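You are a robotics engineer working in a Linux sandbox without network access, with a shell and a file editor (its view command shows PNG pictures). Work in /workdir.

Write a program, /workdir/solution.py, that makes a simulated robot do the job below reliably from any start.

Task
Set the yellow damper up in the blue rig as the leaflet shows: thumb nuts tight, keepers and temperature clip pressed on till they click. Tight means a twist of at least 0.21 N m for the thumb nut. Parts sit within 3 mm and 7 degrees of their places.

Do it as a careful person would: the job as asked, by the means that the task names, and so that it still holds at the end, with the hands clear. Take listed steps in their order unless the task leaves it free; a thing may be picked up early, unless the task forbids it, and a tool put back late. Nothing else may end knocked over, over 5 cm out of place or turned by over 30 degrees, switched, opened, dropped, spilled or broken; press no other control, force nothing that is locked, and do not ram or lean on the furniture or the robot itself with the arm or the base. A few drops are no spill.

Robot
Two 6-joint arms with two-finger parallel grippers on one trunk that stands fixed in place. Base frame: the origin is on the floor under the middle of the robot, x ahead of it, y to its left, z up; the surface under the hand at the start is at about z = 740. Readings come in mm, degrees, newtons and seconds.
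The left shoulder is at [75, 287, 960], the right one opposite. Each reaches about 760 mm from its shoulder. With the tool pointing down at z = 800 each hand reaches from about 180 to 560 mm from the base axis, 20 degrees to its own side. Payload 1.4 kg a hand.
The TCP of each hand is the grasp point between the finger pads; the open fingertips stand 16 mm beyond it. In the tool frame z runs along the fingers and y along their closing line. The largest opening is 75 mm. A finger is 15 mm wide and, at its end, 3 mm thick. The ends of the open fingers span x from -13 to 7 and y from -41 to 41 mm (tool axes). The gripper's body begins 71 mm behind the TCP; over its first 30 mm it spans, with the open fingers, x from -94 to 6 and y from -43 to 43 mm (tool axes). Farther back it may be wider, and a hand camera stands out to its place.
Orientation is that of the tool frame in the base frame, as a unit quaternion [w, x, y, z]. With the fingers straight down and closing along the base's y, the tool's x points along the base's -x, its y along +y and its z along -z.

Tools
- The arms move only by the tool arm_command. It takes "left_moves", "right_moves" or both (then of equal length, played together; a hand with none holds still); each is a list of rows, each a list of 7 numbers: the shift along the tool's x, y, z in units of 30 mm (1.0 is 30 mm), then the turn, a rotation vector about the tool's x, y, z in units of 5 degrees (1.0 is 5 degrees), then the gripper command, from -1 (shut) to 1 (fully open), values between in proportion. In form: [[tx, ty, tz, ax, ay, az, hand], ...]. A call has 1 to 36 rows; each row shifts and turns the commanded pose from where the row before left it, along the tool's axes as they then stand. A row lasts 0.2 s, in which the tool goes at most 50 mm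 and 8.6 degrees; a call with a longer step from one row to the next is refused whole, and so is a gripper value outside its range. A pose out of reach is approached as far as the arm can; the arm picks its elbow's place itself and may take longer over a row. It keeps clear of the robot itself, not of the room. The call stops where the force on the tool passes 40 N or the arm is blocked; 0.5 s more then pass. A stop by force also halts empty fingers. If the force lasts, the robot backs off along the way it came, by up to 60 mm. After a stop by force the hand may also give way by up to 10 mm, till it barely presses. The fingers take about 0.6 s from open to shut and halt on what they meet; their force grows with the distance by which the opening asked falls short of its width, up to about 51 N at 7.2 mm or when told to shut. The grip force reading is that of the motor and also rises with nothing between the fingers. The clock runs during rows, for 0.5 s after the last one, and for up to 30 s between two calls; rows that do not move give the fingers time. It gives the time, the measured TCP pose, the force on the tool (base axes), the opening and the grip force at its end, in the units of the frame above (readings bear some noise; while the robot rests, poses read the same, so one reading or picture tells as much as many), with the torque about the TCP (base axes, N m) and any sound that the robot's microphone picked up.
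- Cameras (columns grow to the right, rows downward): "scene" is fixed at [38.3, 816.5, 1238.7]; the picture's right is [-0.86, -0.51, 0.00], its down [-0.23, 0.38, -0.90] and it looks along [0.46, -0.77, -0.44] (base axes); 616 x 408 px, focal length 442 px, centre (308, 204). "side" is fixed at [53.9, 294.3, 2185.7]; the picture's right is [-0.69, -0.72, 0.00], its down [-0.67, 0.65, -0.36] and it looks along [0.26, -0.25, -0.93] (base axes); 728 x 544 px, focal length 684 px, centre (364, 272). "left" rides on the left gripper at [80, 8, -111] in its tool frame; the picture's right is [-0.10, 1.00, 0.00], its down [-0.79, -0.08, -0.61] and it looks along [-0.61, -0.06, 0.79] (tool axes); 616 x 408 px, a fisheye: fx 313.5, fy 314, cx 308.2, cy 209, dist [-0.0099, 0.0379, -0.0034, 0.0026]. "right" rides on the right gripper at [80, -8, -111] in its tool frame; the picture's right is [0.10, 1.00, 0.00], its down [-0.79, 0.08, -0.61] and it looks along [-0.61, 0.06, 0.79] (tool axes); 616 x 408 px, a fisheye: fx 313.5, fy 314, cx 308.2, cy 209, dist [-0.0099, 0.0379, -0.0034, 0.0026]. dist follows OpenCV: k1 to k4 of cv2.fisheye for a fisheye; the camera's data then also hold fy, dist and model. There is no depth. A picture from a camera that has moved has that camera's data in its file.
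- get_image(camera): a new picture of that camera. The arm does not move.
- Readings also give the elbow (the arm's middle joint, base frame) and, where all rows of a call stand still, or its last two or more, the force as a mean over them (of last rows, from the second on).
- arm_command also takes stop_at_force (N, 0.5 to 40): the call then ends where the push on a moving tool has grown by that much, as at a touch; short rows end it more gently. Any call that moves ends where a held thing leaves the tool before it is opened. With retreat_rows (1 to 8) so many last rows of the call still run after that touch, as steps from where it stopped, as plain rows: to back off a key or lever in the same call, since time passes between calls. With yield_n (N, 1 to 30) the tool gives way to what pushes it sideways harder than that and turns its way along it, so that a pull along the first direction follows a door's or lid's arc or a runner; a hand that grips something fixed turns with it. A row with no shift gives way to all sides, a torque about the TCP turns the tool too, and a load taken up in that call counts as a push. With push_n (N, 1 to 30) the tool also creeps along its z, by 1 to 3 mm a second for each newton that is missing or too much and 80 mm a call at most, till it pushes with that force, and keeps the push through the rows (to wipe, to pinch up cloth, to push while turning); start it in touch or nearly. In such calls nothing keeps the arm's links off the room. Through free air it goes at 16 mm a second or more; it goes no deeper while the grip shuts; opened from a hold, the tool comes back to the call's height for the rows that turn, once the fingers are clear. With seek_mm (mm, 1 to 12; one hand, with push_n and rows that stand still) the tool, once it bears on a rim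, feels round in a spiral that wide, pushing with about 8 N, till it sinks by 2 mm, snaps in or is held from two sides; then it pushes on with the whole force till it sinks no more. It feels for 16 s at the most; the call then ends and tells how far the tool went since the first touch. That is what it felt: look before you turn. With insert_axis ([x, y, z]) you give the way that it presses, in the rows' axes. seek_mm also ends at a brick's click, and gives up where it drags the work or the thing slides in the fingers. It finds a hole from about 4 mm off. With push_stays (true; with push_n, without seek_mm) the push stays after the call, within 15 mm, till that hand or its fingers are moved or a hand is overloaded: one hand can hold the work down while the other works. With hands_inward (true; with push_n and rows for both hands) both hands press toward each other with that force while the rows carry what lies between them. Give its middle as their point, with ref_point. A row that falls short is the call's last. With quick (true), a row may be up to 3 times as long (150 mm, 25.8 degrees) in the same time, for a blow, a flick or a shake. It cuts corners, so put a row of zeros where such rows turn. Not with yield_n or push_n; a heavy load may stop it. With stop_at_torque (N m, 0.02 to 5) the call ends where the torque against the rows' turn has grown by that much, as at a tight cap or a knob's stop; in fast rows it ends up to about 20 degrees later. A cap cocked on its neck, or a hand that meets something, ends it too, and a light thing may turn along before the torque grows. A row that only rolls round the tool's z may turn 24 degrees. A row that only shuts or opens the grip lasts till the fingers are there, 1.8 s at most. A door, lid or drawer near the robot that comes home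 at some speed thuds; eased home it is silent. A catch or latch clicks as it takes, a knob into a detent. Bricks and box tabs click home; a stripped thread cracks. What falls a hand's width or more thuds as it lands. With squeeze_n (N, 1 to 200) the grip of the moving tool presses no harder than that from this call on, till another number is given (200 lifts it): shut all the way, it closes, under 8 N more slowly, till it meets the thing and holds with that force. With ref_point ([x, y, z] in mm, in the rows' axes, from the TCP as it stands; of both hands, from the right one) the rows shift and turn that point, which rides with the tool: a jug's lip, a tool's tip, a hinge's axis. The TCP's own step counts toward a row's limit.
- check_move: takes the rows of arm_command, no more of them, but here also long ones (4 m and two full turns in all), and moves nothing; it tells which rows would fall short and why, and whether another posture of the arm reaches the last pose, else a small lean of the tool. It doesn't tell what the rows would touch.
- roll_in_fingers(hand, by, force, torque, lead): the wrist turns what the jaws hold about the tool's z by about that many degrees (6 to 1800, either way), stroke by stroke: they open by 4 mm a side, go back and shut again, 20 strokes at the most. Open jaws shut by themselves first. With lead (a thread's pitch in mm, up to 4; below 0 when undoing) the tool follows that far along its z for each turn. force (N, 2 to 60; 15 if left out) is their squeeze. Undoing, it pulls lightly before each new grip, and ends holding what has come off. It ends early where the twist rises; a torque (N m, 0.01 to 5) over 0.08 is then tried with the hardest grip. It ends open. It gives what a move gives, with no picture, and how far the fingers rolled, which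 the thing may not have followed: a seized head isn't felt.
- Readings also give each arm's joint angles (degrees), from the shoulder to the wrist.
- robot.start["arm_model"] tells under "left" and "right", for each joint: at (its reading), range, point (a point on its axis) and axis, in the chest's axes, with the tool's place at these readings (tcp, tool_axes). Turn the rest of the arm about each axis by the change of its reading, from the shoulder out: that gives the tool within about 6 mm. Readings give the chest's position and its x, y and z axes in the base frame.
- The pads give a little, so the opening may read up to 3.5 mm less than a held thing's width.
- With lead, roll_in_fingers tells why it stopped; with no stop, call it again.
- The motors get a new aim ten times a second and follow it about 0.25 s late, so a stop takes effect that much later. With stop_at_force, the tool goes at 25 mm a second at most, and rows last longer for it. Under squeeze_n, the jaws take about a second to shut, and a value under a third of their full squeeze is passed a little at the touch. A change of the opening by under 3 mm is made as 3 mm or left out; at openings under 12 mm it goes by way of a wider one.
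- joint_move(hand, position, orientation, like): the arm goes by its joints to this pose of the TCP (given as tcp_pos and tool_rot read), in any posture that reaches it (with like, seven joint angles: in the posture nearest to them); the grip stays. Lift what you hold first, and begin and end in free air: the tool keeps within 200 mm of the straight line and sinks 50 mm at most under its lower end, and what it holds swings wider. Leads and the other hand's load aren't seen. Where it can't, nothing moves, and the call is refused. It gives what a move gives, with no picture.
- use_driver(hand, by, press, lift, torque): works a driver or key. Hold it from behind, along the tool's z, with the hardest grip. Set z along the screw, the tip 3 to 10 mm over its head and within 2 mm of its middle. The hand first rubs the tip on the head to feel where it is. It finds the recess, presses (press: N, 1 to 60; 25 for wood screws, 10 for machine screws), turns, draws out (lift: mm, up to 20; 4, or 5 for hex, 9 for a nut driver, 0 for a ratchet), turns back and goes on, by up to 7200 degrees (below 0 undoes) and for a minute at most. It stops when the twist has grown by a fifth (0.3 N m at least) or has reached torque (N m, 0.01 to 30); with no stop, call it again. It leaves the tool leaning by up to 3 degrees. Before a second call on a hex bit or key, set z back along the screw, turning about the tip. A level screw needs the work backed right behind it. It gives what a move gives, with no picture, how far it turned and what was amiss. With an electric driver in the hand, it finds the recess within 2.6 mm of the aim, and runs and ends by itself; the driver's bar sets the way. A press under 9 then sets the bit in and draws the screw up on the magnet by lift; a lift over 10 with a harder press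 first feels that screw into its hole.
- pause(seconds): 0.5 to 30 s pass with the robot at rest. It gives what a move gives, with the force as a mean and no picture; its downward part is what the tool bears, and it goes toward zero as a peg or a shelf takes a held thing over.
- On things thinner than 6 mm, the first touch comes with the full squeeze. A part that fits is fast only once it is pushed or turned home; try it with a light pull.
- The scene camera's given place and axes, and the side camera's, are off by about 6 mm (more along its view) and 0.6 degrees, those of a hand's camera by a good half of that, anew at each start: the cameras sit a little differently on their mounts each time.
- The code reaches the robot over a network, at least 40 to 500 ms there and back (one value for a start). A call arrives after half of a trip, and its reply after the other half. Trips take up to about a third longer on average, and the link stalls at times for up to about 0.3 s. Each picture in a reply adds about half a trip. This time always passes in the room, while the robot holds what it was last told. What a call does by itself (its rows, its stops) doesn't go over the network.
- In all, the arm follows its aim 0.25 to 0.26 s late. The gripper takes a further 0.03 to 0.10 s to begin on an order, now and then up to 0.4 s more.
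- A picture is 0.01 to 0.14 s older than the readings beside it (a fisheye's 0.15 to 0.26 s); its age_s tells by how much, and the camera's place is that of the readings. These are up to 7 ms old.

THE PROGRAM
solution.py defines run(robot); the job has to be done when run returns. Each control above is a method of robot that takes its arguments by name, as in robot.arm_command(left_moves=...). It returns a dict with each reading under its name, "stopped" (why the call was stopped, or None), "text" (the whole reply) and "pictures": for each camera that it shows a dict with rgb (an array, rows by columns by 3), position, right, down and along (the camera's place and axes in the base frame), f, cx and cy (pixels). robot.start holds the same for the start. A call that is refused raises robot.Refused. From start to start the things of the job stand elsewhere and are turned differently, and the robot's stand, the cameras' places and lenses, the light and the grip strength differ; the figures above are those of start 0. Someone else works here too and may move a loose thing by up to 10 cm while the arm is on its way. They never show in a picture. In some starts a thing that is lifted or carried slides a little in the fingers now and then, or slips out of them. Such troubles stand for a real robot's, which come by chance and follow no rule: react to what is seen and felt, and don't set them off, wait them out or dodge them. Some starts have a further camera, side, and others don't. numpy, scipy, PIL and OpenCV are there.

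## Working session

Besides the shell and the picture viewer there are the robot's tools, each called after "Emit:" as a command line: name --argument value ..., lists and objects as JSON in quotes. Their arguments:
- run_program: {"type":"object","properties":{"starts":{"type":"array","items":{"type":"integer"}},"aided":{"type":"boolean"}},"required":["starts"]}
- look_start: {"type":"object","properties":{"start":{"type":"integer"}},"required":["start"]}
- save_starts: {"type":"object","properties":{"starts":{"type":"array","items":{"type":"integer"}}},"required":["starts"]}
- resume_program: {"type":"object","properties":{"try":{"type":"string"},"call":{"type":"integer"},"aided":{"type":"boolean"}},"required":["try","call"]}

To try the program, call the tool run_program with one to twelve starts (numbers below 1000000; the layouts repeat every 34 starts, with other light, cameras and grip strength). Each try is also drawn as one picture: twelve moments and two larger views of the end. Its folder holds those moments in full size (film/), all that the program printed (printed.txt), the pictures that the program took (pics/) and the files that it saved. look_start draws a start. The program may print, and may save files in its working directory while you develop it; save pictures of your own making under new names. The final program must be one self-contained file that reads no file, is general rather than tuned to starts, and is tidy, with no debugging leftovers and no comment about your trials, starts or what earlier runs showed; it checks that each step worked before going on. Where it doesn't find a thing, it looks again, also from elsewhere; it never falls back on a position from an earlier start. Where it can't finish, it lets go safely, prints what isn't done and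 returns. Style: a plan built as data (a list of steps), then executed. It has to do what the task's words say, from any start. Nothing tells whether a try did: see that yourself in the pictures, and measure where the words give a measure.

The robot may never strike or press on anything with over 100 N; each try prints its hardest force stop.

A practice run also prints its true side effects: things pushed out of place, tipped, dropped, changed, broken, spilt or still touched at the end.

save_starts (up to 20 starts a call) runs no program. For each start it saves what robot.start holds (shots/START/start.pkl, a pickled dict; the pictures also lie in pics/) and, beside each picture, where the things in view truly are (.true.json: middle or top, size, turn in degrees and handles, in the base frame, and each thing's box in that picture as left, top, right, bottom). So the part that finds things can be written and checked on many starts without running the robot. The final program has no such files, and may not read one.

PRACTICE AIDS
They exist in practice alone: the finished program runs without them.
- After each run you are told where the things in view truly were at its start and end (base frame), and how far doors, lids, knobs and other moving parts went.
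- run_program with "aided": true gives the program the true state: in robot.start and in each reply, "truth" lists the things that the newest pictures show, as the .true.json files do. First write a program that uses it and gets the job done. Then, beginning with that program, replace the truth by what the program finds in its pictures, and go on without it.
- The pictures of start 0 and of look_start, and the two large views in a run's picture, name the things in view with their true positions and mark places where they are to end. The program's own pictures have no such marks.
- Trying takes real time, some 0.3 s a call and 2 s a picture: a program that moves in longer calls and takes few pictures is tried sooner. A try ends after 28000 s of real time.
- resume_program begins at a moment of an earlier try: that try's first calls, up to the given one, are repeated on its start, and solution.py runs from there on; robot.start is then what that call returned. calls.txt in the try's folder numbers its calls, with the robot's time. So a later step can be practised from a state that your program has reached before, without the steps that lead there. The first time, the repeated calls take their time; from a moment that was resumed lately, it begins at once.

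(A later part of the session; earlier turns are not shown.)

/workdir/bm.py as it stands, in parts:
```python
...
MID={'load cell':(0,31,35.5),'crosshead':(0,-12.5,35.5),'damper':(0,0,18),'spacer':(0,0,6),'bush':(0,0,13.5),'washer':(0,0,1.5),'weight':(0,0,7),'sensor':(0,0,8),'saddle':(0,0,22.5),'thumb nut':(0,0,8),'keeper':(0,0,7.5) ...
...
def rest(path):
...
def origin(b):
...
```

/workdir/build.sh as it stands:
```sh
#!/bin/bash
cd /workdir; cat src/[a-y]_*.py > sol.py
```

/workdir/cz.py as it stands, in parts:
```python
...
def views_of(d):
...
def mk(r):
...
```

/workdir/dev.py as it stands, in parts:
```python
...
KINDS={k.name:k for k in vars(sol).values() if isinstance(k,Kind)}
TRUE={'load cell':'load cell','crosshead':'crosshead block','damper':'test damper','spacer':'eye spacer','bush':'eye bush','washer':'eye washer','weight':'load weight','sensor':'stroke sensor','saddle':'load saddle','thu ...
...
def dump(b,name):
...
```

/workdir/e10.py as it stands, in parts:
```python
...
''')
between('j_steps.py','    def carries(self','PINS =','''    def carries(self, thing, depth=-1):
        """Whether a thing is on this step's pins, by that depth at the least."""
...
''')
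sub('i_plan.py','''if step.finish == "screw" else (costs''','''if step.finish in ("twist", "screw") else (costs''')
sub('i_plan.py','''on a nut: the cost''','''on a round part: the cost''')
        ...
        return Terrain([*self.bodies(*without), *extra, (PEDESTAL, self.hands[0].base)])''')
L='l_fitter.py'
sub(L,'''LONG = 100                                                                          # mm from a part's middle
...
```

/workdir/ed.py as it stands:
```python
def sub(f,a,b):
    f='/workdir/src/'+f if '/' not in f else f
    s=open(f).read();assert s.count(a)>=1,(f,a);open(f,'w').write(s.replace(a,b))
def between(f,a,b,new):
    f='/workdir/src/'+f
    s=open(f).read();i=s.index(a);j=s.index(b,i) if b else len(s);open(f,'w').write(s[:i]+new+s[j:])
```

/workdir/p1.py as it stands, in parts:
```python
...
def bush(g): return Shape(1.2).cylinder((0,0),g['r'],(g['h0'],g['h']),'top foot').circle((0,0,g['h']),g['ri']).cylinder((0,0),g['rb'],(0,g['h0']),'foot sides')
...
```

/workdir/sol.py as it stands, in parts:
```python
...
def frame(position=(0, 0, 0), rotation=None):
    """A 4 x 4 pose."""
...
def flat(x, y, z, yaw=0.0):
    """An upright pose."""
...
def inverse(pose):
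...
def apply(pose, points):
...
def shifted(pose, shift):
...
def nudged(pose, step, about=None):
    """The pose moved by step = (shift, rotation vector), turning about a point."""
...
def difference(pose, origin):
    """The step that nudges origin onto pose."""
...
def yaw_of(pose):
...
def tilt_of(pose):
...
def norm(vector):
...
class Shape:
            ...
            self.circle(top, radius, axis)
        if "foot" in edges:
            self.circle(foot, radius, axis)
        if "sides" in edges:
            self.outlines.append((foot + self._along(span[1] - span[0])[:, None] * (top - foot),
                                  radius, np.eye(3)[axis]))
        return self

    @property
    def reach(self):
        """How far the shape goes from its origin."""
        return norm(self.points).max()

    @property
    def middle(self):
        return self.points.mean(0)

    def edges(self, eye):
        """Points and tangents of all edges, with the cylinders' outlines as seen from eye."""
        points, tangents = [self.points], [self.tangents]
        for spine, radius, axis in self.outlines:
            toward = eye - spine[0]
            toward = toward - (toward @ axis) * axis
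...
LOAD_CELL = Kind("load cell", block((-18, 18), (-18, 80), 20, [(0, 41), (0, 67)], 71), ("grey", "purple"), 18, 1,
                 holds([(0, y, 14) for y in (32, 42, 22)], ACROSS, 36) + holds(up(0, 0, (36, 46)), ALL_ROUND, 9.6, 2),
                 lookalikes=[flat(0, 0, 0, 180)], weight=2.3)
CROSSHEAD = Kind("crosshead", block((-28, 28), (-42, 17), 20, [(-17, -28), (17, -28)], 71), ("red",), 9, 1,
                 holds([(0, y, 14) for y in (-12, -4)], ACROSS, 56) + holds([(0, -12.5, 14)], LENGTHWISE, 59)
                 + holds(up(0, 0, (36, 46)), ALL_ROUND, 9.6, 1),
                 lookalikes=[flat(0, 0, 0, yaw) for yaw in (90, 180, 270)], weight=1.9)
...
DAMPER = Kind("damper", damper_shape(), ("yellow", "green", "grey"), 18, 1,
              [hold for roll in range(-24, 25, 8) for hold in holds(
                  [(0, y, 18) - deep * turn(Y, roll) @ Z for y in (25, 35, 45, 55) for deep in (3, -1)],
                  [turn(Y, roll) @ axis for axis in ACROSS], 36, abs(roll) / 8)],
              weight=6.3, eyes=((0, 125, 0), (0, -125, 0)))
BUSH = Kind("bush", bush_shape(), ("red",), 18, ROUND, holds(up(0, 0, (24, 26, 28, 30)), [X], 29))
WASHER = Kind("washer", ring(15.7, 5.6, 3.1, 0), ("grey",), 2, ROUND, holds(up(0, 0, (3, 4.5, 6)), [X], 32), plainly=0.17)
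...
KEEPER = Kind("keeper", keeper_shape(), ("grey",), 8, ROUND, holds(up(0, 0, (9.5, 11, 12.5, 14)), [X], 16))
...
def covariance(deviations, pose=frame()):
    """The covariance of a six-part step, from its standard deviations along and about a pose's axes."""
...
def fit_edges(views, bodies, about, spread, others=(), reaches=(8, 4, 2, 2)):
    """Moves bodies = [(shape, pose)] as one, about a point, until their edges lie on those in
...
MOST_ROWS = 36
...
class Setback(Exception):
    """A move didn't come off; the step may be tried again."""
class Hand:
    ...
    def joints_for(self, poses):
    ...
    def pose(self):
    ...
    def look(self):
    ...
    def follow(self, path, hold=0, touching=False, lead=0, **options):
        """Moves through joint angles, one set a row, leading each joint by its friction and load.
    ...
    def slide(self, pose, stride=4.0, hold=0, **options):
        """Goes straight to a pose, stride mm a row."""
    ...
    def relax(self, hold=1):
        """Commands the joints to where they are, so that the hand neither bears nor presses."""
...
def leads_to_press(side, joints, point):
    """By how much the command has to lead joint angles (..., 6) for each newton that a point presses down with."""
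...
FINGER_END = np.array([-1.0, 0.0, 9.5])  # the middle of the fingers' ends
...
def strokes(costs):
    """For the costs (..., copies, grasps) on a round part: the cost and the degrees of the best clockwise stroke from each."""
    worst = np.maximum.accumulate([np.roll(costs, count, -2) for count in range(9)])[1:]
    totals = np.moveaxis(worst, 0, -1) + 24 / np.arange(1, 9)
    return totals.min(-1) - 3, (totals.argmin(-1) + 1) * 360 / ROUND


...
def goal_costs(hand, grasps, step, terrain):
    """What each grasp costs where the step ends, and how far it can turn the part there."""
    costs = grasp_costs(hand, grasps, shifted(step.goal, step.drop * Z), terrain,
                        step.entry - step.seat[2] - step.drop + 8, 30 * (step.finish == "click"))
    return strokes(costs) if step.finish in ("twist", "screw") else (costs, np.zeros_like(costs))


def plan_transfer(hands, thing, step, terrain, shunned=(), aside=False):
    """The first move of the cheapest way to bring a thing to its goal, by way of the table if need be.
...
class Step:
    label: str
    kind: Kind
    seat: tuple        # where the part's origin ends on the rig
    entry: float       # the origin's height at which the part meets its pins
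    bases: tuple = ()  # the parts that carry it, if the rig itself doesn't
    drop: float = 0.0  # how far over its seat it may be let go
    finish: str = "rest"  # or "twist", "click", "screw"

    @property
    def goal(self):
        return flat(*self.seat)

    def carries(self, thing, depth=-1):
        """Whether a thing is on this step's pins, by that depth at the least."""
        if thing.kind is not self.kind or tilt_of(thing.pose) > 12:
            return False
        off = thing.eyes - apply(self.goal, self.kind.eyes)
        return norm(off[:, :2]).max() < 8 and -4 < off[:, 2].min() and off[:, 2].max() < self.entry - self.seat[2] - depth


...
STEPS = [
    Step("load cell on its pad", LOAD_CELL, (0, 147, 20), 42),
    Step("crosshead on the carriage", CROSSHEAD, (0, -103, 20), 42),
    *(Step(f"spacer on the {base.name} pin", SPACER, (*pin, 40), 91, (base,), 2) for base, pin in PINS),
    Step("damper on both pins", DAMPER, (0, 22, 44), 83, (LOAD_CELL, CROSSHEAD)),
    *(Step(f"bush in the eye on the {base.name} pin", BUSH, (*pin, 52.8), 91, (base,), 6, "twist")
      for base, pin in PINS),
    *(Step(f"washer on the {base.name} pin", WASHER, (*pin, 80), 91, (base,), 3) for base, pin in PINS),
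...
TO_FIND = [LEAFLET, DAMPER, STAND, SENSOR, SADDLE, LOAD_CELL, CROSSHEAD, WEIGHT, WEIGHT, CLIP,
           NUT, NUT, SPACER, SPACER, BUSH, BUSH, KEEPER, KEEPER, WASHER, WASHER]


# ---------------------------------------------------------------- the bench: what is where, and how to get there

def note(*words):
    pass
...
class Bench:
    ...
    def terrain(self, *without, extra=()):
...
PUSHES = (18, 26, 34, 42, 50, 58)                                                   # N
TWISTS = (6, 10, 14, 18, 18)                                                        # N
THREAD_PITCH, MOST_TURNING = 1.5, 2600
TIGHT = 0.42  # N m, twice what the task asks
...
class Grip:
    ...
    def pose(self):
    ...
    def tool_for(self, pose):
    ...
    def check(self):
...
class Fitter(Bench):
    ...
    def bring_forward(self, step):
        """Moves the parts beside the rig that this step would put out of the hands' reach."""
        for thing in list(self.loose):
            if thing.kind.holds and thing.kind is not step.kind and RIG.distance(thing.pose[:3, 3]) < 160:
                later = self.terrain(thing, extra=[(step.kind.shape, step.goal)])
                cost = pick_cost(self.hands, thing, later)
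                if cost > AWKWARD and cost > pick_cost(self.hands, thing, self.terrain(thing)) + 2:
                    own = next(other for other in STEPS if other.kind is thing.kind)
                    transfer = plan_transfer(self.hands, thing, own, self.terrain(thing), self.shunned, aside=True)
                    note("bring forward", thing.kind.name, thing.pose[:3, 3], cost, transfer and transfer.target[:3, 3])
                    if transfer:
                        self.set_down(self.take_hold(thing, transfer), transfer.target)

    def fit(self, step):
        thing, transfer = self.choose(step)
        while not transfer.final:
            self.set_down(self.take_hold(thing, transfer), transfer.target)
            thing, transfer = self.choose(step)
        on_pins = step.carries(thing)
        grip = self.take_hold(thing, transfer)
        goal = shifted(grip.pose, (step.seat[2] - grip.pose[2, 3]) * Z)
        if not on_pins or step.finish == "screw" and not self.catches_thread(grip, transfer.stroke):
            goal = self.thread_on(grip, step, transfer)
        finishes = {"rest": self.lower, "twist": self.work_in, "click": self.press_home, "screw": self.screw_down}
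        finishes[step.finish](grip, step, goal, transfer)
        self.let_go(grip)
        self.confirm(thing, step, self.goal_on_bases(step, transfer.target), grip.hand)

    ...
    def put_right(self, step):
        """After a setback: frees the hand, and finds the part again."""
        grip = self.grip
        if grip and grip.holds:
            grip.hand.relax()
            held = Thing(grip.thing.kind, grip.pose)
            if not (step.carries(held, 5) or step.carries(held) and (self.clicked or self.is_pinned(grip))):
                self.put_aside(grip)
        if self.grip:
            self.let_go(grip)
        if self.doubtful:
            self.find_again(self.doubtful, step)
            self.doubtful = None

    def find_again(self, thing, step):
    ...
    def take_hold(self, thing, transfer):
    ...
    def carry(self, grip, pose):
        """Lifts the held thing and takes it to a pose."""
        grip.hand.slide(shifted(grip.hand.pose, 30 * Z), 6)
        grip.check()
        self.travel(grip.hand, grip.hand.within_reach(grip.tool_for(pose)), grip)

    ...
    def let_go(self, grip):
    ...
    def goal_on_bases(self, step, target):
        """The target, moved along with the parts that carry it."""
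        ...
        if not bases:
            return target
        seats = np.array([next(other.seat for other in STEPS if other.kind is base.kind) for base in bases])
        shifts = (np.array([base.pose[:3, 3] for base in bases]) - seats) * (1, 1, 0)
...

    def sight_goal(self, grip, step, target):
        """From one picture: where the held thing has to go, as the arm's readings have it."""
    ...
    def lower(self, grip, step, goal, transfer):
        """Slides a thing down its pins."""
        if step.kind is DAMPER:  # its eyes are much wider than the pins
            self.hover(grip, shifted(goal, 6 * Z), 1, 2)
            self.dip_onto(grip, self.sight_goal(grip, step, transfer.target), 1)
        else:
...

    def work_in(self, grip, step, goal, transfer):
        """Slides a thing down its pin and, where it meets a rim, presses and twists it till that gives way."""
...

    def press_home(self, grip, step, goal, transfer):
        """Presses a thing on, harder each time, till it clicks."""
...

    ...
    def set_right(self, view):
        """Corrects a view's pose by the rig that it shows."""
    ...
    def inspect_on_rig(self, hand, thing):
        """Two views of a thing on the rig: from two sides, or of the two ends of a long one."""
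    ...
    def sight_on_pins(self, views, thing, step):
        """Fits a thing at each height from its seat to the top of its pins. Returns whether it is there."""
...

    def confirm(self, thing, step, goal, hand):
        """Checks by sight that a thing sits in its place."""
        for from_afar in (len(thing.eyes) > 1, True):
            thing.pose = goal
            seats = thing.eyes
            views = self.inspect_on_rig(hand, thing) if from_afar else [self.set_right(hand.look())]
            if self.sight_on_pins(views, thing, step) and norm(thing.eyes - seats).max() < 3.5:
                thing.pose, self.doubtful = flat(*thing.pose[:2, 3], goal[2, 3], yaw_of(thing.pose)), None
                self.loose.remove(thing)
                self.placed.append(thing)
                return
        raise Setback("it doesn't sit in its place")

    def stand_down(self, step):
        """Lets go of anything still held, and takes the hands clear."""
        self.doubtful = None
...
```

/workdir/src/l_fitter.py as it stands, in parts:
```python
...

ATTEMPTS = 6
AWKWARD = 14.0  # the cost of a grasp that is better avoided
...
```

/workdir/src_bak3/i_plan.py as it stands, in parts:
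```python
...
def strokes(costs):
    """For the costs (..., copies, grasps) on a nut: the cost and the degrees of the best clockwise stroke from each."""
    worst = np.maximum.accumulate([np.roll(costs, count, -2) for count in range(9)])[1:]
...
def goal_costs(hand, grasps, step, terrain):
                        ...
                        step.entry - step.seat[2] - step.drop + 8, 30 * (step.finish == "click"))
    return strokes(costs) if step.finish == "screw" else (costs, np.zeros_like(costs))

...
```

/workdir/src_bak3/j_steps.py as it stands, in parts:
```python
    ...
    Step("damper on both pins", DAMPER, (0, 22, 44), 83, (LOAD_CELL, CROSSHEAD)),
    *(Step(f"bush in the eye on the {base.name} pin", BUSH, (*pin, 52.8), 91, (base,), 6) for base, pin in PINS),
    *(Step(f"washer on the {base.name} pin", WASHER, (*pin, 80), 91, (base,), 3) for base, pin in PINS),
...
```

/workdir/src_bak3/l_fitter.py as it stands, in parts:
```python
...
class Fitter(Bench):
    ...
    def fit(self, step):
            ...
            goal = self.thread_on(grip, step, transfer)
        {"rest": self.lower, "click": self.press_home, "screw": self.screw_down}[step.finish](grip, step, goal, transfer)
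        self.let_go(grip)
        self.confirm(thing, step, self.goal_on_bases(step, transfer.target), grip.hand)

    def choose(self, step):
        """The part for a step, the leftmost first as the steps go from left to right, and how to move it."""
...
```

```bash
cd /workdir; cat > e11.py <<'E'
from ed import *
L='l_fitter.py'
sub('j_steps.py','''91, (base,), 6, "twist")
      for base''','''91, (base,), 6) for base''')
sub('j_steps.py','''    finish: str = "rest"  # or "twist", "click", "screw"
''','''    finish: str = "rest"  # or "click", or "screw"
    play: float = 3.0  # how far off its pins' middles it may lie
''')
sub('j_steps.py','''(LOAD_CELL, CROSSHEAD)),''','''(LOAD_CELL, CROSSHEAD), play=6.5),''')
sub('j_steps.py','''KEEPER, KEEPER, WASHER, WASHER]
''','''KEEPER, KEEPER, WASHER, WASHER]


def step_for(kind):
    return next(step for step in STEPS if step.kind is kind)
''')
sub('i_plan.py','''if step.finish in ("twist", "screw") else (costs''','''if step.finish == "screw" else (costs''')
sub('i_plan.py','''on a round part: the cost''','''on a nut: the cost''')
sub(L,'''TWISTS = (6, 10, 14, 18, 18)                                                        # N
''','')
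sub(L,'''                    own = next(other for other in STEPS if other.kind is thing.kind)
                    transfer = plan_transfer(self.hands, thing, own, self.terrain(thing), self.shunned, aside=True)''',
'''                    transfer = plan_transfer(self.hands, thing, step_for(thing.kind), self.terrain(thing), self.shunned, True)''')
sub(L,'''[next(other.seat for other in STEPS if other.kind is base.kind) for base in bases]''','''[step_for(base.kind).seat for base in bases]''')
sub(L,'''        finishes = {"rest": self.lower, "twist": self.work_in, "click": self.press_home, "screw": self.screw_down}
        finishes[step.finish](grip, step, goal, transfer)
        self.let_go(grip)
''','''        {"rest": self.lower, "click": self.press_home, "screw": self.screw_down}[step.finish](grip, step, goal, transfer)
        self.let_go(grip)
        if step.kind is BUSH and thing.pose[2, 3] > step.seat[2] + 12:
            self.shake_in(thing)
''')
between(L,'    def work_in(self','    def press_home','''    def shake_in(self, bush):
        """Moves the damper's eye to and fro under a bush that has stopped on its rim, for the bush to drop in."""
        damper, step = next(thing for thing in self.placed if thing.kind is DAMPER), step_for(DAMPER)
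        transfer = plan_transfer(self.hands, damper, step, self.terrain(damper), self.shunned)
        if not transfer:
            raise Setback("no hand can take the damper")
        note("shake", transfer.hand.name, transfer.cost, apply(transfer.grasp, FINGER_END))
        grip = self.take_hold(damper, transfer)
        hand, goal = grip.hand, self.sight_goal(grip, step, step.goal)
        goal = shifted(goal, (grip.pose[2, 3] - goal[2, 3]) * Z)
        pivot = max(apply(goal, DAMPER.eyes), key=lambda eye: norm(eye - bush.pose[:3, 3]))
        poses = [nudged(goal, np.array([0, 2.5 * np.sin(phase), 0, 0, 0, 1.1 * np.sin(9 * phase)]), pivot)
                 for phase in np.linspace(0, 2 * np.pi, 2 * MOST_ROWS)]
        path = hand.joints_for(np.array([hand.pose] + [grip.tool_for(pose) for pose in poses]))
        note("before", difference(grip.pose, goal))
        hand.follow(path[1:] + hand.joints - path[0], touching=True, lead=0.7 * grip.bearing)
        note("shaken", difference(grip.pose, goal), hand.force)
        self.let_go(grip)
        damper.pose, self.doubtful = self.goal_on_bases(step, step.goal), bush

''')
sub(L,'''    @property
    def holds(self):''','''    @property
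    def bearing(self):
        """The leads with which the arm takes up the thing's weight."""
        return -self.thing.kind.weight * leads_to_press(self.hand.side, self.hand.joints + self.hand.offsets, self.middle)

    @property
    def holds(self):''')
sub(L,'''        grip.hand.slide(shifted(grip.hand.pose, 30 * Z), 6)
        grip.check()''','''        grip.hand.slide(shifted(grip.hand.pose, 30 * Z), 6, lead=grip.bearing)
        grip.check()''')
sub(L,'''        if grip and grip.holds:
            grip.hand.relax()''','''        if grip and grip.holds and grip.thing in self.loose:
            grip.hand.relax()''')
sub(L,'''        if self.doubtful:
            self.find_again(self.doubtful, step)
            self.doubtful = None
''','''        if self.doubtful and self.doubtful not in self.placed:
            self.find_again(self.doubtful, step)
        self.doubtful = None
''')
sub(L,'''            if grip.kind''','''            if grip.kind''') if 0 else None
sub(L,'''        if step.kind is DAMPER:  # its eyes are much wider than the pins
''','''        if step.kind is DAMPER and grip.pose[2, 3] > goal[2, 3] + 6:  # its eyes are much wider than the pins
''')
between(L,'    def confirm(self','    def stand_down','''    def confirm(self, thing, step, goal, hand):
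        """Checks by sight that a thing sits in its place."""
        seats = apply(goal, thing.kind.eyes)
        for close_by in (norm((seats - apply(hand.pose, FINGER_END))[:, :2]).max() < 50, False):
            thing.pose = goal
            views = [self.set_right(hand.look())] if close_by else self.inspect_on_rig(hand, thing)
            there, off = self.sight_on_pins(views, thing, step), thing.eyes - seats
            if there and norm(off[:, :2]).max() < step.play and np.abs(off[:, 2]).max() < 2.8:
                thing.pose, self.doubtful = flat(*thing.pose[:2, 3], goal[2, 3], yaw_of(thing.pose)), None
                self.loose.remove(thing)
                self.placed.append(thing)
                return
        raise Setback("it doesn't sit in its place")

''')
E
python e11.py && ./build.sh && python -c "import sol"; sed -i 's/^ATTEMPTS = 6/ATTEMPTS = 3/' sol.py
```

```text
(no output)
```

Emit:
resume_program --try "039_start15" --call 318 --aided true

```text
start 15: the program ran to its end; ended at 1772 s after 667 calls; force stops 0; side effects: none; picture: runs/042_start15/film.png
truly, at the start (base frame, mm): load cell middle [637.0, 449.0, 775.0], turned 86.0 degrees; crosshead block middle [721.0, -313.0, 775.0], turned 79.0 degrees; test damper middle [428.0, -20.0, 758.0], turned -100.0 degrees; eye spacer middle [461.0, 424.0, 746.0], turned -165.0 degrees; eye bush middle [360.0, 387.0, 753.0], turned 11.0 degrees; eye washer middle [534.0, 459.0, 760.0], turned -68.0 degrees; load weight middle [389.0, -291.0, 747.0], turned -30.0 degrees; eye spacer middle [471.0, -205.0, 746.0], turned 109.0 degrees; eye bush middle [506.0, -78.0, 753.0], turned 80.0 degrees; eye washer middle [557.0, 404.0, 760.0], turned -68.0 degrees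; load weight middle [630.0, -419.0, 747.0], turned 12.0 degrees; stroke sensor middle [510.0, 85.0, 748.0], turned 85.0 degrees; load saddle middle [575.0, -214.0, 762.0], turned 0.0 degrees; thumb nut middle [366.0, 271.0, 748.0], turned -57.0 degrees; sensor keeper middle [717.0, 220.0, 747.0], turned 166.0 degrees; thumb nut middle [525.0, -330.0, 748.0], turned -101.0 degrees
truly, at the end (base frame, mm): load cell middle [615.0, 256.0, 795.0], turned -89.0 degrees; crosshead block middle [615.0, -38.0, 795.0], turned -91.0 degrees; test damper middle [616.0, 100.0, 802.0], turned -90.0 degrees; eye spacer middle [616.0, 225.0, 786.0], turned 165.0 degrees; eye bush middle [616.0, 225.0, 806.0], turned 128.0 degrees; eye washer middle [616.0, 224.0, 821.0], turned -50.0 degrees; load weight middle [389.0, -291.0, 747.0], turned -30.0 degrees; eye spacer middle [615.0, -26.0, 786.0], turned 153.0 degrees; eye bush middle [615.0, -25.0, 806.0], turned 90.0 degrees; eye washer middle [615.0, -26.0, 821.0], turned -37.0 degrees; load weight middle [630.0, -419.0, 747.0], turned 12.0 degrees; stroke sensor middle [510.0, 85.0, 748.0], turned 85.0 degrees; load saddle middle [575.0, -214.0, 762.0], turned 0.0 degrees; thumb nut middle [616.0, 225.0, 831.0], turned 75.0 degrees; sensor keeper middle [717.0, 220.0, 747.0], turned 166.0 degrees; thumb nut middle [615.0, -25.0, 831.0], turned -9.0 degrees
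bush in the eye on the load cell pin: it wouldn't go on
```

```bash
cd /workdir; grep -v "\] rig\|\] held\|\] base\|\] stroke" runs/042_start15/log.txt | cut -c1-200; grep -c stroke runs/042_start15/log.txt
```

```text
[318 580] == bush in the eye on the load cell pin left 7.64 29 True 0.00 pitch 37.50 at [ 0.  0. 30.] [-255.3   309.94    0.  ]
[322 590] pick look step [ 0.62 -0.36 -0.25 -0.    0.    0.  ] sup 0.69 n 198
[325 595] shut 26.70 29 [ 0.78  0.35  1.21  0.36 -0.21 -0.28]
[346 629] dip [-0.19  0.01  0.  ] [ 5.21 -1.18  0.56  2.55] -> [ 1.05 -0.13  0.42] [-1.4 -0.9  4.4]
[356 642] dip [-0.18 -0.06  0.  ] [2.6  0.52 0.08 0.15] -> [ 0.09  0.04 -0.14] [-4.8  2.3  4.1]
[365 654] dip [-0.47 -0.3   0.  ] [ 3.05 -0.18  0.27 -0.27] -> [ 2.48 -1.14  0.68] [-6.5 -0.3  2.6]
[375 668] dip [-0.14 -0.14  0.  ] [ 4.4  -0.36 -0.27  0.25] -> [-1.02 -0.22 -1.01] [-4.   1.2  4.9]
[392 693] dip [ 0.15 -0.39  0.  ] [ 4.78 -0.17  0.23  2.51] -> [ 0.84 -0.51  0.09] [-4.3  0.1  3.5]
[405 711] dip [-0.05 -0.36  0.  ] [ 3.4  -0.39 -0.43 -0.34] -> [ 1.31 -1.25  0.49] [-5.8  0.9  4.5]
[423 737] dip [ 0.11 -0.1   0.  ] [4.06 0.22 0.15 1.33] -> [ 1.25  0.64 -1.5 ] [-4.4  0.7  3.7]
[430 746] dip [-0.38  0.04  0.  ] [ 4.64 -0.15 -0.23 -0.69] -> [-0.19 -0.71  1.13] [-4.8  0.9  2.9]
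[431 747] SETBACK it wouldn't go on
[441 763] dip [ 0.87 -0.35  0.  ] [ 3.19 -0.14 -0.42  0.08] -> [ 1.24 -0.4   0.07] [-3.5  1.5  5.7]
[444 768] == bush in the eye on the load cell pin left 7.03 29 True 0.00 pitch 37.50 at [ 0.  0. 30.] [-178.35   59.46    0.  ]
[448 774] pick look step [-0.05 -0.77 -0.12  0.    0.   -0.  ] sup 0.61 n 199
[453 782] shut 27.80 29 [ 0.11 -0.8  -0.17  0.03 -0.11 -0.08]
[481 824] dip [ 0.2  -0.43  0.  ] [ 0.9  -0.19  0.31 -1.03] -> [ 1.3  -0.03  0.41] [-7.3  0.   3.7]
[490 837] dip [0.3  0.44 0.  ] [ 3.59 -0.01  0.25  0.9 ] -> [-0.14  1.87 -6.45] [ 0.1 -0.4  0.4]
[491 839] down [ 1.1  -1.18 18.24 -0.79  0.    0.14] [-1.1  2.1  9.7]
[494 844] shake left 10.21 [ 1.22 55.   15.26]
[498 851] pick look step [-0.42  0.69 -0.53 -0.   -0.   -0.09] sup 0.65 n 468
[501 857] shut 35.90 36 [ 0.76  0.04  0.78 -0.27 -0.21  0.17]
[503 858] before [-1.9   0.15  0.    0.18 -0.34  1.16]
[505 874] shaken [ 0.67 -4.28  2.61 -0.43 -0.1  -0.19] [ 3.9 -1.2 -4.9]
[516 891] after step [-0.5  -0.65 -0.52  0.15 -0.4  -0.  ] sup 0.55 n 140 [0.55, 0.55, 0.33, 0.33, 0.11, 0.12, 0.12, 0.13, 0.15, 0.11, 0.14, 0.13, 0.07, 0.09]
[516 891] after step [-0.5  -0.65 -0.52  0.15 -0.4  -0.  ] sup 0.55 n 140 [0.55, 0.55, 0.33, 0.33, 0.11, 0.12, 0.12, 0.13, 0.15, 0.11, 0.14, 0.13, 0.07, 0.09]
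[516 891] STEP 5 ok cpu 10.82 [([616.0, 224.0, 806.0], -120.0, 0, [793.0, 820.0]), ([506.0, -78.0, 753.0], 80.0, 0, [740.0, 767.0])]
[516 891] checkpoint c6
[516 891] == bush in the eye on the crosshead pin right 6.69 29 True 0.00 pitch 45.00 at [ 0.  0. 24.] [-109.13 -155.98   -0.  ]
[522 909] pick look step [-0.48  0.13 -0.29 -0.    0.   -0.  ] sup 0.61 n 202
[529 920] shut 27.30 29 [ 0.41  1.1   0.63  0.1  -0.28  0.17]
[545 942] dip [ 0.36 -0.29  0.  ] [ 4.82  0.13  0.35 -0.46] -> [ 1.04  0.07 -1.32] [-3.  -1.2  3.1]
[562 968] dip [0.1  0.31 0.  ] [ 4.29  0.21 -0.25  0.27] -> [ 0.13 -0.9  -9.83] [ 0.4 -0.5  1.8]
[563 970] down [ 2.88  0.57 17.34 -0.06 -0.31 -0.21] [-3.  -2.7 10.2]
[566 974] shake left 10.32 [ 1.22 55.   15.26]
[573 994] pick look step [ 1.37 -0.05  0.38 -0.    0.    0.28] sup 0.64 n 371
[579 1004] shut 35.90 36 [ 1.03 -0.57  0.73  0.02 -0.02  0.28]
[581 1006] before [ 0.94 -0.74  0.    0.12  0.02  0.2 ]
[584 1022] shaken [ 0.42 -0.87  1.45 -0.41 -0.24 -0.33] [-1.3  0.5 -4.4]
[598 1053] after step [-0.14 -0.38 -0.38  0.14  0.09 -0.  ] sup 0.46 n 140 [0.46, 0.46, 0.22, 0.09, 0.09, 0.09, 0.11, 0.16, 0.15, 0.22, 0.21, 0.21, 0.12, 0.14]
[598 1053] after step [-0.14 -0.38 -0.38  0.14  0.09 -0.  ] sup 0.46 n 140 [0.46, 0.46, 0.22, 0.09, 0.09, 0.09, 0.11, 0.16, 0.15, 0.22, 0.21, 0.21, 0.12, 0.14]
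[598 1053] STEP 6 ok cpu 4.65 [([616.0, 224.0, 806.0], -120.0, 0, [793.0, 820.0]), ([615.0, -25.0, 806.0], 90.0, 0, [793.0, 820.0])]
[598 1053] checkpoint c7
[598 1053] == washer on the load cell pin left 11.81 32 True 0.00 pitch 45.00 at [ 0.  -0.   4.5] [-80.54 382.4   19.  ]
[604 1070] pick look step [-0.49  0.55 -0.34 -0.   -0.   -0.  ] sup 0.53 n 136
[612 1083] shut 30.80 32 [ 0.22  0.14 -0.06 -0.16  0.03 -0.06]
[627 1105] dip [-0.32 -0.2   0.  ] [ 3.6  -0.16 -0.06  0.03] -> [-1.1   0.11 -8.4 ] [-0.3  0.4  0.8]
[628 1106] down [ 0.85  0.11  3.09 -0.04  0.23 -0.06] [2.  0.2 1. ]
[633 1112] after step [ 0.05 -0.02 -0.01  0.17  0.04 -0.  ] sup 0.49 n 98 [0.49, 0.5, 0.22, 0.22, 0.2]
[633 1112] STEP 7 ok cpu 2.19 [([617.0, 225.0, 821.0], -120.0, 0, [820.0, 823.0]), ([557.0, 404.0, 760.0], -68.0, 0, [759.0, 762.0])]
[633 1112] checkpoint c8
[633 1112] == washer on the crosshead pin left 14.84 32 True 0.00 pitch 52.50 at [0. 0. 6.] [-58.24 326.74  19.  ]
[637 1118] pick look step [-0.58  0.44 -1.58 -0.    0.   -0.  ] sup 0.49 n 139
[645 1132] shut 29.70 32 [ 1.19  0.38  0.79  0.48 -0.2   0.29]
[660 1155] dip [-0.01  0.35  0.  ] [ 5.34 -0.22 -0.04  0.13] -> [-1.12  1.14 -5.61] [-4.   0.8  0.6]
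[661 1156] down [ 0.12  0.61  5.12  0.2   0.28 -0.03] [-1.   0.6  1. ]
[666 1162] after step [ 0.05 -0.15 -0.19  0.02  0.1   0.  ] sup 0.58 n 109 [0.58, 0.29, 0.28, 0.33, 0.17]
[666 1162] STEP 8 ok cpu 2.02 [([617.0, 225.0, 821.0], -120.0, 0, [820.0, 823.0]), ([616.0, -25.0, 821.0], -121.0, 0, [820.0, 823.0])]
[666 1162] checkpoint c9
[666 1162] == thumb nut tight on the load cell pin left 8.37 30 True 75.00 pitch 37.50 at [ 0.   0.  11.5] [-248.99  192.57    0.  ]
[670 1170] pick look step [ 1.35  1.4  -0.65 -0.    0.    0.  ] sup 0.55 n 157
[676 1180] shut 29.40 30 [ 1.2   0.42 -0.6  -0.11 -0.22 -0.15]
[687 1197] dip [0.16 0.02 0.  ] [ 5.11 -0.11 -0.21  0.05] -> [ 0.86  0.99 -1.3 ] [-5.3  1.5  3.9]
[689 1201] pushed sideways [ 0.13  1.19  0.74 -0.08 -0.27 -1.66]
[823 1464] after step [-0.29  0.04 -0.22 -0.06  0.02 -0.  ] sup 0.48 n 157 [0.48, 0.49, 0.13, 0.15]
[823 1464] STEP 9 ok cpu 3.41 [([616.0, 225.0, 831.0], 74.0, 0, [823.0, 839.0]), ([525.0, -330.0, 748.0], -101.0, 0, [740.0, 756.0])]
[823 1464] checkpoint c10
[823 1464] == thumb nut tight on the crosshead pin right 11.71 30 True 75.00 pitch 52.50 at [ 0.  0. 13.] [ -89.93 -408.37   -0.  ]
[829 1480] pick look step [-0.5   0.04 -0.88  0.   -0.   -0.  ] sup 0.47 n 158
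[837 1492] shut 29.20 30 [ 0.07 -0.09  0.29  0.06 -0.14 -0.06]
[850 1511] dip [ 0.39 -0.43  0.  ] [ 1.98  0.04  0.13 -0.07] -> [ 0.04 -0.33 -1.23] [-3.2 -2.1  3.9]
[852 1515] pushed sideways [ 0.61  1.88  2.55 -0.75  0.55 -1.41]
[985 1772] after step [ 0.05 -0.26 -0.33  0.02  0.05  0.  ] sup 0.47 n 158 [0.47, 0.2, 0.17, 0.2]
[985 1772] STEP 10 ok cpu 3.18 [([616.0, 225.0, 831.0], 75.0, 0, [823.0, 839.0]), ([615.0, -25.0, 831.0], -9.0, 0, [823.0, 839.0])]
[985 1772] checkpoint c11
50
```

```bash
cd /workdir; cat > t_held.py <<'E'
from bm import *
from cz import views_of,mk
d=sys.argv[1];a,b_=int(sys.argv[2]),int(sys.argv[3]);o=None
b=rest(sys.argv[4]);o=np.r_[origin(b),740]
R_=views_of(d);rig=frame()
for i,r in enumerate(R_):
    if a<=r['n']<=b_ and r['tag']=='held':
        k,p=r['bodies'][0];rig=R_[i+1]['bodies'][0][1] if R_[i+1]['tag']=='rig' else frame();p=inverse(rig)@p
        c=apply(p,MID[k])+o;T=[t for t in r['truth'] if t['name']==TRUE[k]];t=min(T,key=lambda t:norm(c-t['centre']))
        base=R_[i+2]['bodies'][0] if R_[i+2]['tag']=='base' else None
        bt=[t for t in r['truth'] if base and t['name']==TRUE[base[0]]]
        print(r['n'],'est',c,'true',t['centre'],'tilt est',tilt_of(p).round(1),'true',t['tilt'],'| base est',base and apply(inverse(rig)@base[1],MID[base[0]])+o,base and yaw_of(inverse(rig)@base[1]).round(1),[(t['centre'],t['yaw']+90) for t in bt])
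E
python t_held.py 042_start15 320 490 runs/042_start15/c6.pkl; grep "\] held\|\] base" runs/042_start15/log.txt | head -24 | cut -c1-120; ls -la --time-style=full-iso runs/042_start15/*.pkl | cut -c30-
```

```text
330 est [613.47 224.24 865.31] true [615.0, 221.0, 864.0] tilt est 1.1 true 0 | base est [615.8  255.87 795.5 ] 0.3 [([615.0, 255.0, 795.0], 1.0)]
333 est [615.28 223.87 850.39] true [617.0, 221.0, 849.0] tilt est 0.3 true 0 | base est [615.69 255.84 795.5 ] 0.4 [([615.0, 255.0, 795.0], 1.0)]
349 est [618.03 226.73 852.92] true [620.0, 224.0, 852.0] tilt est 0.4 true 1 | base est [615.63 255.78 795.5 ] 0.5 [([615.0, 255.0, 795.0], 1.0)]
359 est [611.54 225.22 845.64] true [613.0, 223.0, 845.0] tilt est 0.8 true 0 | base est [615.64 255.66 795.5 ] 0.5 [([615.0, 255.0, 795.0], 1.0)]
368 est [619.74 225.51 847.82] true [622.0, 223.0, 847.0] tilt est 0.6 true 0 | base est [615.66 255.67 795.5 ] 0.5 [([615.0, 255.0, 795.0], 1.0)]
378 est [618.52 228.88 851.45] true [620.0, 226.0, 850.0] tilt est 0.2 true 1 | base est [615.75 255.65 795.5 ] 0.4 [([616.0, 255.0, 795.0], 1.0)]
395 est [617.55 223.29 855.7 ] true [620.0, 220.0, 855.0] tilt est 0.4 true 1 | base est [615.71 255.83 795.5 ] 0.5 [([616.0, 255.0, 795.0], 1.0)]
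408 est [614.94 226.23 849.03] true [617.0, 223.0, 848.0] tilt est 0.7 true 1 | base est [615.74 255.76 795.5 ] 0.5 [([616.0, 255.0, 795.0], 1.0)]
426 est [613.11 224.15 856.05] true [615.0, 221.0, 855.0] tilt est 0.7 true 1 | base est [615.7  255.79 795.5 ] 0.5 [([616.0, 255.0, 795.0], 1.0)]
437 est [437.3  136.91 776.55] true [439.0, 135.0, 777.0] tilt est 0.3 true 0 | base est None None []
458 est [614.48 225.84 867.9 ] true [616.0, 223.0, 867.0] tilt est 0.6 true 0 | base est [615.74 255.83 795.5 ] 0.5 [([616.0, 255.0, 795.0], 1.0)]
464 est [616.94 224.3  850.41] true [619.0, 222.0, 849.0] tilt est 0.4 true 1 | base est [615.69 255.83 795.5 ] 0.6 [([616.0, 255.0, 795.0], 1.0)]
484 est [613.26 228.44 844.49] true [615.0, 226.0, 844.0] tilt est 1.5 true 1 | base est [615.62 255.78 795.5 ] 0.6 [([616.0, 255.0, 795.0], 1.0)]
[330 605] held step [ 0.2  -0.3   0.85  0.51  0.48  0.  ] sup 0.66 n 151
[330 605] base step [ 0.76  0.15 -0.   -0.    0.    0.29] sup 0.69 n 127
[333 608] held step [ 0.24 -0.38  0.81  0.47  0.46 -0.  ] sup 0.70 n 151
[333 608] base step [-0.06 -0.03  0.   -0.    0.    0.1 ] sup 0.69 n 162
[349 631] held step [ 0.18 -0.31  0.85  0.65  0.59  0.01] sup 0.71 n 151
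[349 631] base step [ 0.   -0.06 -0.    0.   -0.    0.12] sup 0.66 n 158
[359 645] held step [ 0.19 -0.31  0.89  0.48  0.52 -0.  ] sup 0.69 n 151
[359 645] base step [-0.01 -0.12  0.    0.   -0.   -0.04] sup 0.70 n 168
[368 656] held step [ 0.21 -0.33  0.85  0.86  0.82  0.  ] sup 0.68 n 151
[368 656] base step [ 0.03  0.01 -0.    0.    0.    0.02] sup 0.70 n 157
[378 670] held step [ 0.18 -0.33  0.86  0.83  0.85  0.01] sup 0.69 n 151
[378 670] base step [ 0.05 -0.02 -0.    0.   -0.   -0.07] sup 0.66 n 167
[395 695] held step [ 0.19 -0.33  0.87  1.01  1.    0.01] sup 0.66 n 151
[395 695] base step [ 0.01  0.18 -0.   -0.    0.    0.08] sup 0.69 n 138
[408 713] held step [ 0.21 -0.32  0.89  1.07  1.12 -0.01] sup 0.68 n 151
[408 713] base step [ 0.04 -0.06  0.    0.    0.    0.02] sup 0.70 n 164
[426 740] held step [ 0.14 -0.29  0.95  1.03  1.06  0.02] sup 0.67 n 151
[426 740] base step [-0.02  0.02  0.    0.    0.    0.01] sup 0.68 n 149
[437 756] held step [ 0.21 -0.25  0.94  1.01  1.05 -0.  ] sup 0.70 n 151
[458 789] held step [-0.05 -0.08 -0.09  0.57  0.66  0.  ] sup 0.68 n 154
[458 789] base step [ 0.02  0.04 -0.   -0.    0.   -0.04] sup 0.70 n 121
[464 797] held step [-0.08 -0.09 -0.04  0.45  0.55  0.  ] sup 0.71 n 154
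[464 797] base step [ 0.01 -0.   -0.    0.    0.    0.1 ] sup 0.70 n 160
[484 827] held step [-0.04 -0.06 -0.1   1.01  1.01 -0.01] sup 0.68 n 154
5938 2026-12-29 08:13:26.050323120 +0000 runs/042_start15/c10.pkl
5938 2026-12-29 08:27:42.318972567 +0000 runs/042_start15/c11.pkl
5938 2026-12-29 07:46:33.288042390 +0000 runs/042_start15/c6.pkl
5938 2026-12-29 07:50:54.302917482 +0000 runs/042_start15/c7.pkl
5938 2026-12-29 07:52:09.240115857 +0000 runs/042_start15/c8.pkl
5938 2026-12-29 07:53:24.233620566 +0000 runs/042_start15/c9.pkl
4382 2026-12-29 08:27:40.598293863 +0000 runs/042_start15/moves.pkl
8943 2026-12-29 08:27:42.311387452 +0000 runs/042_start15/views.pkl
```

```bash
cd /workdir; python sh.py 042_start15 333,349,437,484 2 1.0 330,250,930,700; grep "\] rig" runs/042_start15/log.txt | head -12 | cut -c1-120
```

```text
[330 605] rig step [ 0.87 -0.1  -0.39 -0.1  -0.08 -0.07] sup 0.74 n 740
[333 608] rig step [ 0.33  0.02 -0.12 -0.14 -0.01 -0.11] sup 0.71 n 765
[349 631] rig step [ 0.93 -0.01 -0.57 -0.1  -0.08 -0.06] sup 0.73 n 746
[359 645] rig step [ 0.7   0.17 -0.22 -0.06 -0.15 -0.13] sup 0.71 n 772
[368 656] rig step [ 0.19 -0.08 -0.25 -0.09  0.04 -0.08] sup 0.72 n 741
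[378 670] rig step [ 0.87  0.06  0.16 -0.19 -0.18 -0.05] sup 0.71 n 768
[395 695] rig step [ 0.61  0.17 -0.51 -0.14 -0.01 -0.03] sup 0.73 n 738
[408 713] rig step [ 1.08  0.04  0.01 -0.05 -0.18 -0.12] sup 0.71 n 773
[426 740] rig step [ 0.65  0.1  -0.59 -0.07 -0.08  0.01] sup 0.73 n 740
[458 789] rig step [ 0.97  0.07 -0.3  -0.14 -0.09 -0.07] sup 0.74 n 737
[464 797] rig step [ 0.42  0.13 -0.36 -0.08 -0.02 -0.04] sup 0.72 n 742
[484 827] rig step [ 0.16  0.18 -0.27 -0.07  0.06 -0.13] sup 0.72 n 762
```

View /workdir/v/a.png

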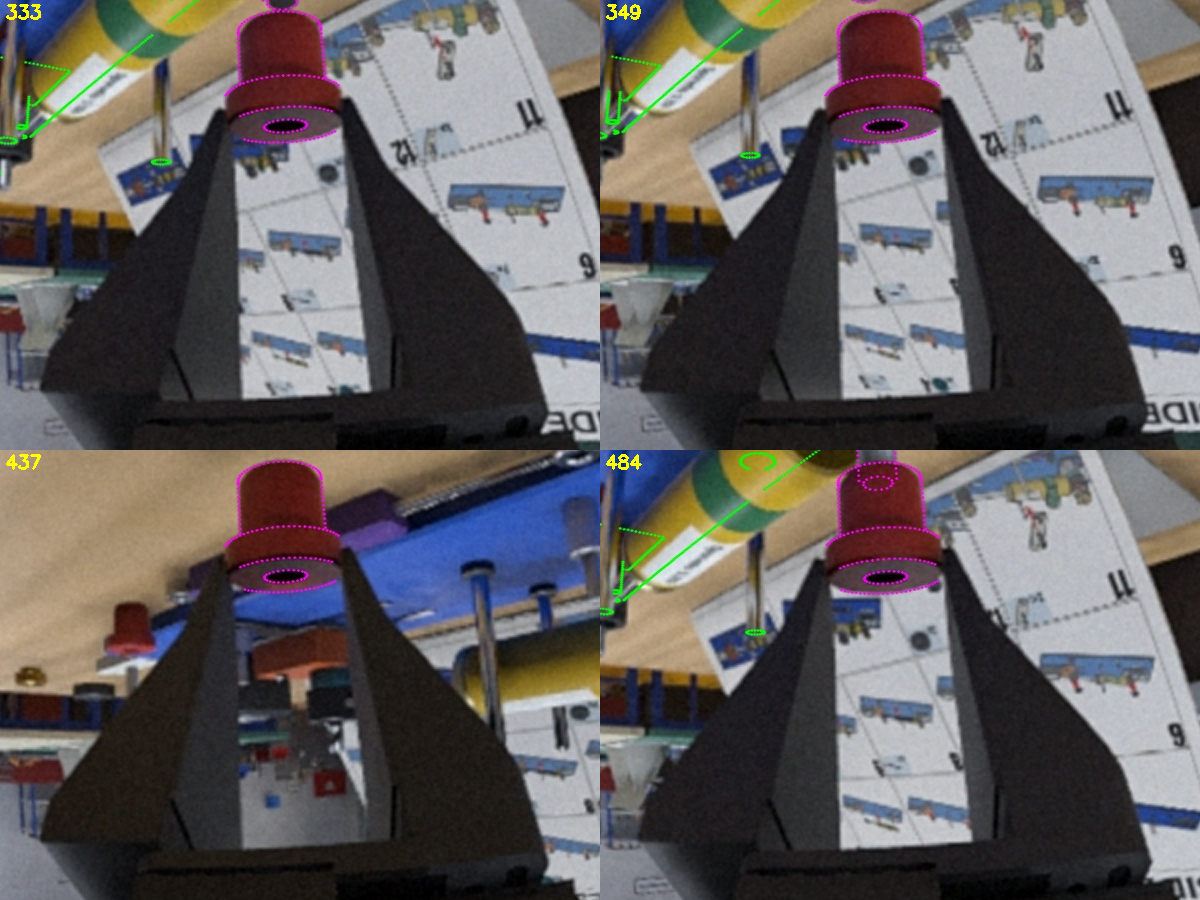

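```bash
cd /workdir; cat > t_los.py <<'E'
from bm import *
from cz import views_of,mk
import collections
OUT=collections.defaultdict(list)
for d in sorted(glob.glob('runs/039_*'))+['runs/042_start15']:
    b=rest(sorted(glob.glob(d+'/c*.pkl'))[0]);o=np.r_[origin(b),740];R_=views_of(d[5:]);fresh_=False
    for i,r in enumerate(R_[:-1]):
        if r['tag']=='pick look': fresh_=2
        if r['tag']=='held' and R_[i+1]['tag']=='rig' and fresh_:
            fresh_-=1
            if fresh_: continue
            k,p=r['bodies'][0]
            if k not in MID or not r['truth']: continue
            back=inverse(R_[i+1]['bodies'][0][1]);v=mk(r);K=KINDS[k]
            T=[t for t in r['truth'] if t['name']==TRUE[k]]
            if not T: continue
            c=apply(back@p,MID[k])+o;t=min(T,key=lambda t:norm(c-t['centre']))
            if norm(c-t['centre'])>15: continue
            los=apply(p,MID[k])-v.pose[:3,3];los/=norm(los)
            S=covariance((.8,.5,.8,.5,1.5,.5),r['tool']);S[:3,:3]+=25*np.outer(los,los)
            f=fit_edges([v],[(K.shape,p)],apply(p,MID[k]),S,(),(4,2,2,2))
            e=c-t['centre'];e2=e+f.step[:3]
            sd=np.sqrt(los@np.linalg.inv(f.information+np.linalg.inv(S))[:3,:3]@los)
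            OUT[k].append((int(d[-2:]),np.degrees(np.arcsin(-los[2])),e@los,e2@los,norm(e-(e@los)*los),norm(e[:2]),norm(e2[:2]),sd,r['support'],f.support))
pickle.dump(dict(OUT),open('/tmp/los.pkl','wb'))
for k,L in OUT.items():
    L=np.array(L);print(k,len(L),'along now mean/sd %.2f %.2f  free %.2f %.2f  lateral rms %.2f  horiz rms now %.2f max %.1f free %.2f  sd_est %.2f corr %.2f'%(L[:,2].mean(),L[:,2].std(),L[:,3].mean(),L[:,3].std(),np.sqrt((L[:,4]**2).mean()),np.sqrt((L[:,5]**2).mean()),L[:,5].max(),np.sqrt((L[:,6]**2).mean()),L[:,7].mean(),np.corrcoef(L[:,2],L[:,3])[0,1]))
for k in('bush','crosshead','washer'):
    print(k);print(np.array(OUT[k])[:,[0,1,2,3,4,5]].round(1).T)
E
time python t_los.py
```

```text
load cell 12 along now mean/sd -0.33 0.34  free -0.31 0.35  lateral rms 0.47  horiz rms now 0.56 max 0.9 free 0.55  sd_est 0.34 corr 0.98
crosshead 13 along now mean/sd 0.06 0.40  free 0.11 0.42  lateral rms 0.50  horiz rms now 0.49 max 0.9 free 0.50  sd_est 0.33 corr 0.99
spacer 24 along now mean/sd -0.88 0.75  free -0.80 0.62  lateral rms 0.45  horiz rms now 0.92 max 2.3 free 0.89  sd_est 1.36 corr 0.59
damper 11 along now mean/sd -0.39 0.28  free -0.25 0.27  lateral rms 0.71  horiz rms now 0.59 max 1.1 free 0.56  sd_est 0.35 corr 0.44
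bush 22 along now mean/sd -1.05 1.19  free -0.30 1.60  lateral rms 0.45  horiz rms now 1.47 max 3.3 free 1.51  sd_est 1.15 corr 0.81
washer 25 along now mean/sd -0.11 1.16  free 0.11 1.39  lateral rms 0.51  horiz rms now 0.99 max 2.7 free 1.26  sd_est 2.40 corr 0.81
thumb nut 19 along now mean/sd -0.53 1.70  free -0.90 2.64  lateral rms 0.55  horiz rms now 1.26 max 3.1 free 2.13  sd_est 2.19 corr 0.80
sensor 8 along now mean/sd -0.51 0.27  free -0.49 1.24  lateral rms 1.04  horiz rms now 0.62 max 0.9 free 1.30  sd_est 1.60 corr 0.36
keeper 6 along now mean/sd -0.25 0.40  free -0.49 1.18  lateral rms 0.64  horiz rms now 0.40 max 0.5 free 0.91  sd_est 2.32 corr 0.14
saddle 4 along now mean/sd -0.52 0.36  free -0.34 0.63  lateral rms 0.24  horiz rms now 0.58 max 1.0 free 0.68  sd_est 0.59 corr 0.98
weight 8 along now mean/sd -0.20 0.71  free -0.56 1.33  lateral rms 0.87  horiz rms now 0.81 max 1.3 free 1.39  sd_est 0.93 corr 0.55
bush
[[13.  13.  14.  14.  15.  16.  16.  18.  18.  20.  20.  23.  23.  25.  25.  26.  26.  27.  27.  15.  15.  15. ]
 [43.4 35.7 43.1 35.7 22.5 42.1 35.8 44.4 15.6 57.2 65.9 45.5 29.7 29.3 28.6 44.9 29.3 44.5 28.7 22.6 22.  15.2]
 [-1.1  0.2 -1.  -0.8 -2.1  0.4 -0.9  0.4 -0.9 -1.2  0.3  1.  -1.6 -1.6 -2.2 -0.1 -1.3  0.3 -2.3 -3.6 -3.4 -1.4]
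 [ 1.1  0.6  0.2  0.4 -2.7  0.8  0.8  1.8 -2.7  0.2  1.3  1.6 -0.7 -1.6 -0.5  1.   0.1  1.2 -0.6 -3.2 -3.3 -2.3]
 [ 0.4  0.6  0.5  0.3  0.7  0.4  0.5  0.2  0.6  0.6  0.3  0.2  0.4  0.3  0.7  0.5  0.5  0.1  0.   0.6  0.2  0.4]
 [ 0.5  0.2  0.7  0.7  2.   0.5  1.   0.4  1.   0.8  0.3  0.8  1.6  1.3  2.3  0.3  1.4  0.2  2.   3.3  3.1  1.4]]
crosshead
[[13.  14.  15.  16.  17.  18.  20.  21.  23.  25.  26.  26.  27. ]
 [25.5 36.2 11.8 31.9 32.9 36.8 44.2 11.2 28.1 26.6 32.8 33.3 44.3]
 [ 0.3  0.2 -0.   0.   0.4 -0.3 -0.7 -0.1  0.3  0.6 -0.7  0.6  0.1]
 [ 0.4  0.4  0.   0.   0.5 -0.2 -0.6 -0.2  0.3  0.7 -0.6  0.7 -0. ]
 [ 0.4  0.6  0.5  0.5  0.3  0.5  0.4  0.6  0.6  0.4  0.3  0.2  0.9]
 [ 0.4  0.3  0.5  0.3  0.2  0.1  0.5  0.3  0.5  0.6  0.7  0.4  0.9]]
washer
[[13.  13.  14.  14.  16.  16.  18.  18.  20.  20.  20.  20.  20.  20.  20.  23.  23.  25.  25.  26.  26.  27.  27.  15.  15. ]
 [56.1 25.2 55.1  9.8 54.8 33.2 56.9 34.  56.  56.6 57.6 51.4 66.3 41.  55.  58.4 56.5 54.6 19.  56.6 54.7 55.8 33.5 11.2  1.1]
 [ 0.1 -1.6  0.1 -1.2 -1.1 -1.1  0.9 -0.  -1.3 -0.7  0.3  0.6  1.9  3.4 -0.9 -0.2  0.8  1.1 -1.3  0.2 -0.1  0.5 -0.5 -1.1 -1.6]
 [ 0.5  0.1  0.7 -2.8 -1.  -0.6  1.   0.2 -0.3  0.4  0.5 -0.3  1.6  3.7 -0.2 -0.3  1.7  1.3 -0.2  0.1  0.5  0.9  0.7 -2.8 -2.5]
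 [ 0.2  0.6  0.2  0.7  0.3  0.8  0.2  0.3  0.5  0.2  0.5  0.2  0.2  0.8  0.3  0.6  0.2  0.4  0.2  0.5  0.5  0.6  0.8  0.6  0.9]
 [ 0.2  1.5  0.2  1.4  0.9  0.6  0.4  0.2  1.1  0.5  0.6  0.5  0.7  2.7  0.4  0.6  0.6  0.3  1.3  0.4  0.4  0.8  0.6  1.3  1.8]]
real	0m3.051s
user	0m2.326s
sys	0m0.694s
```

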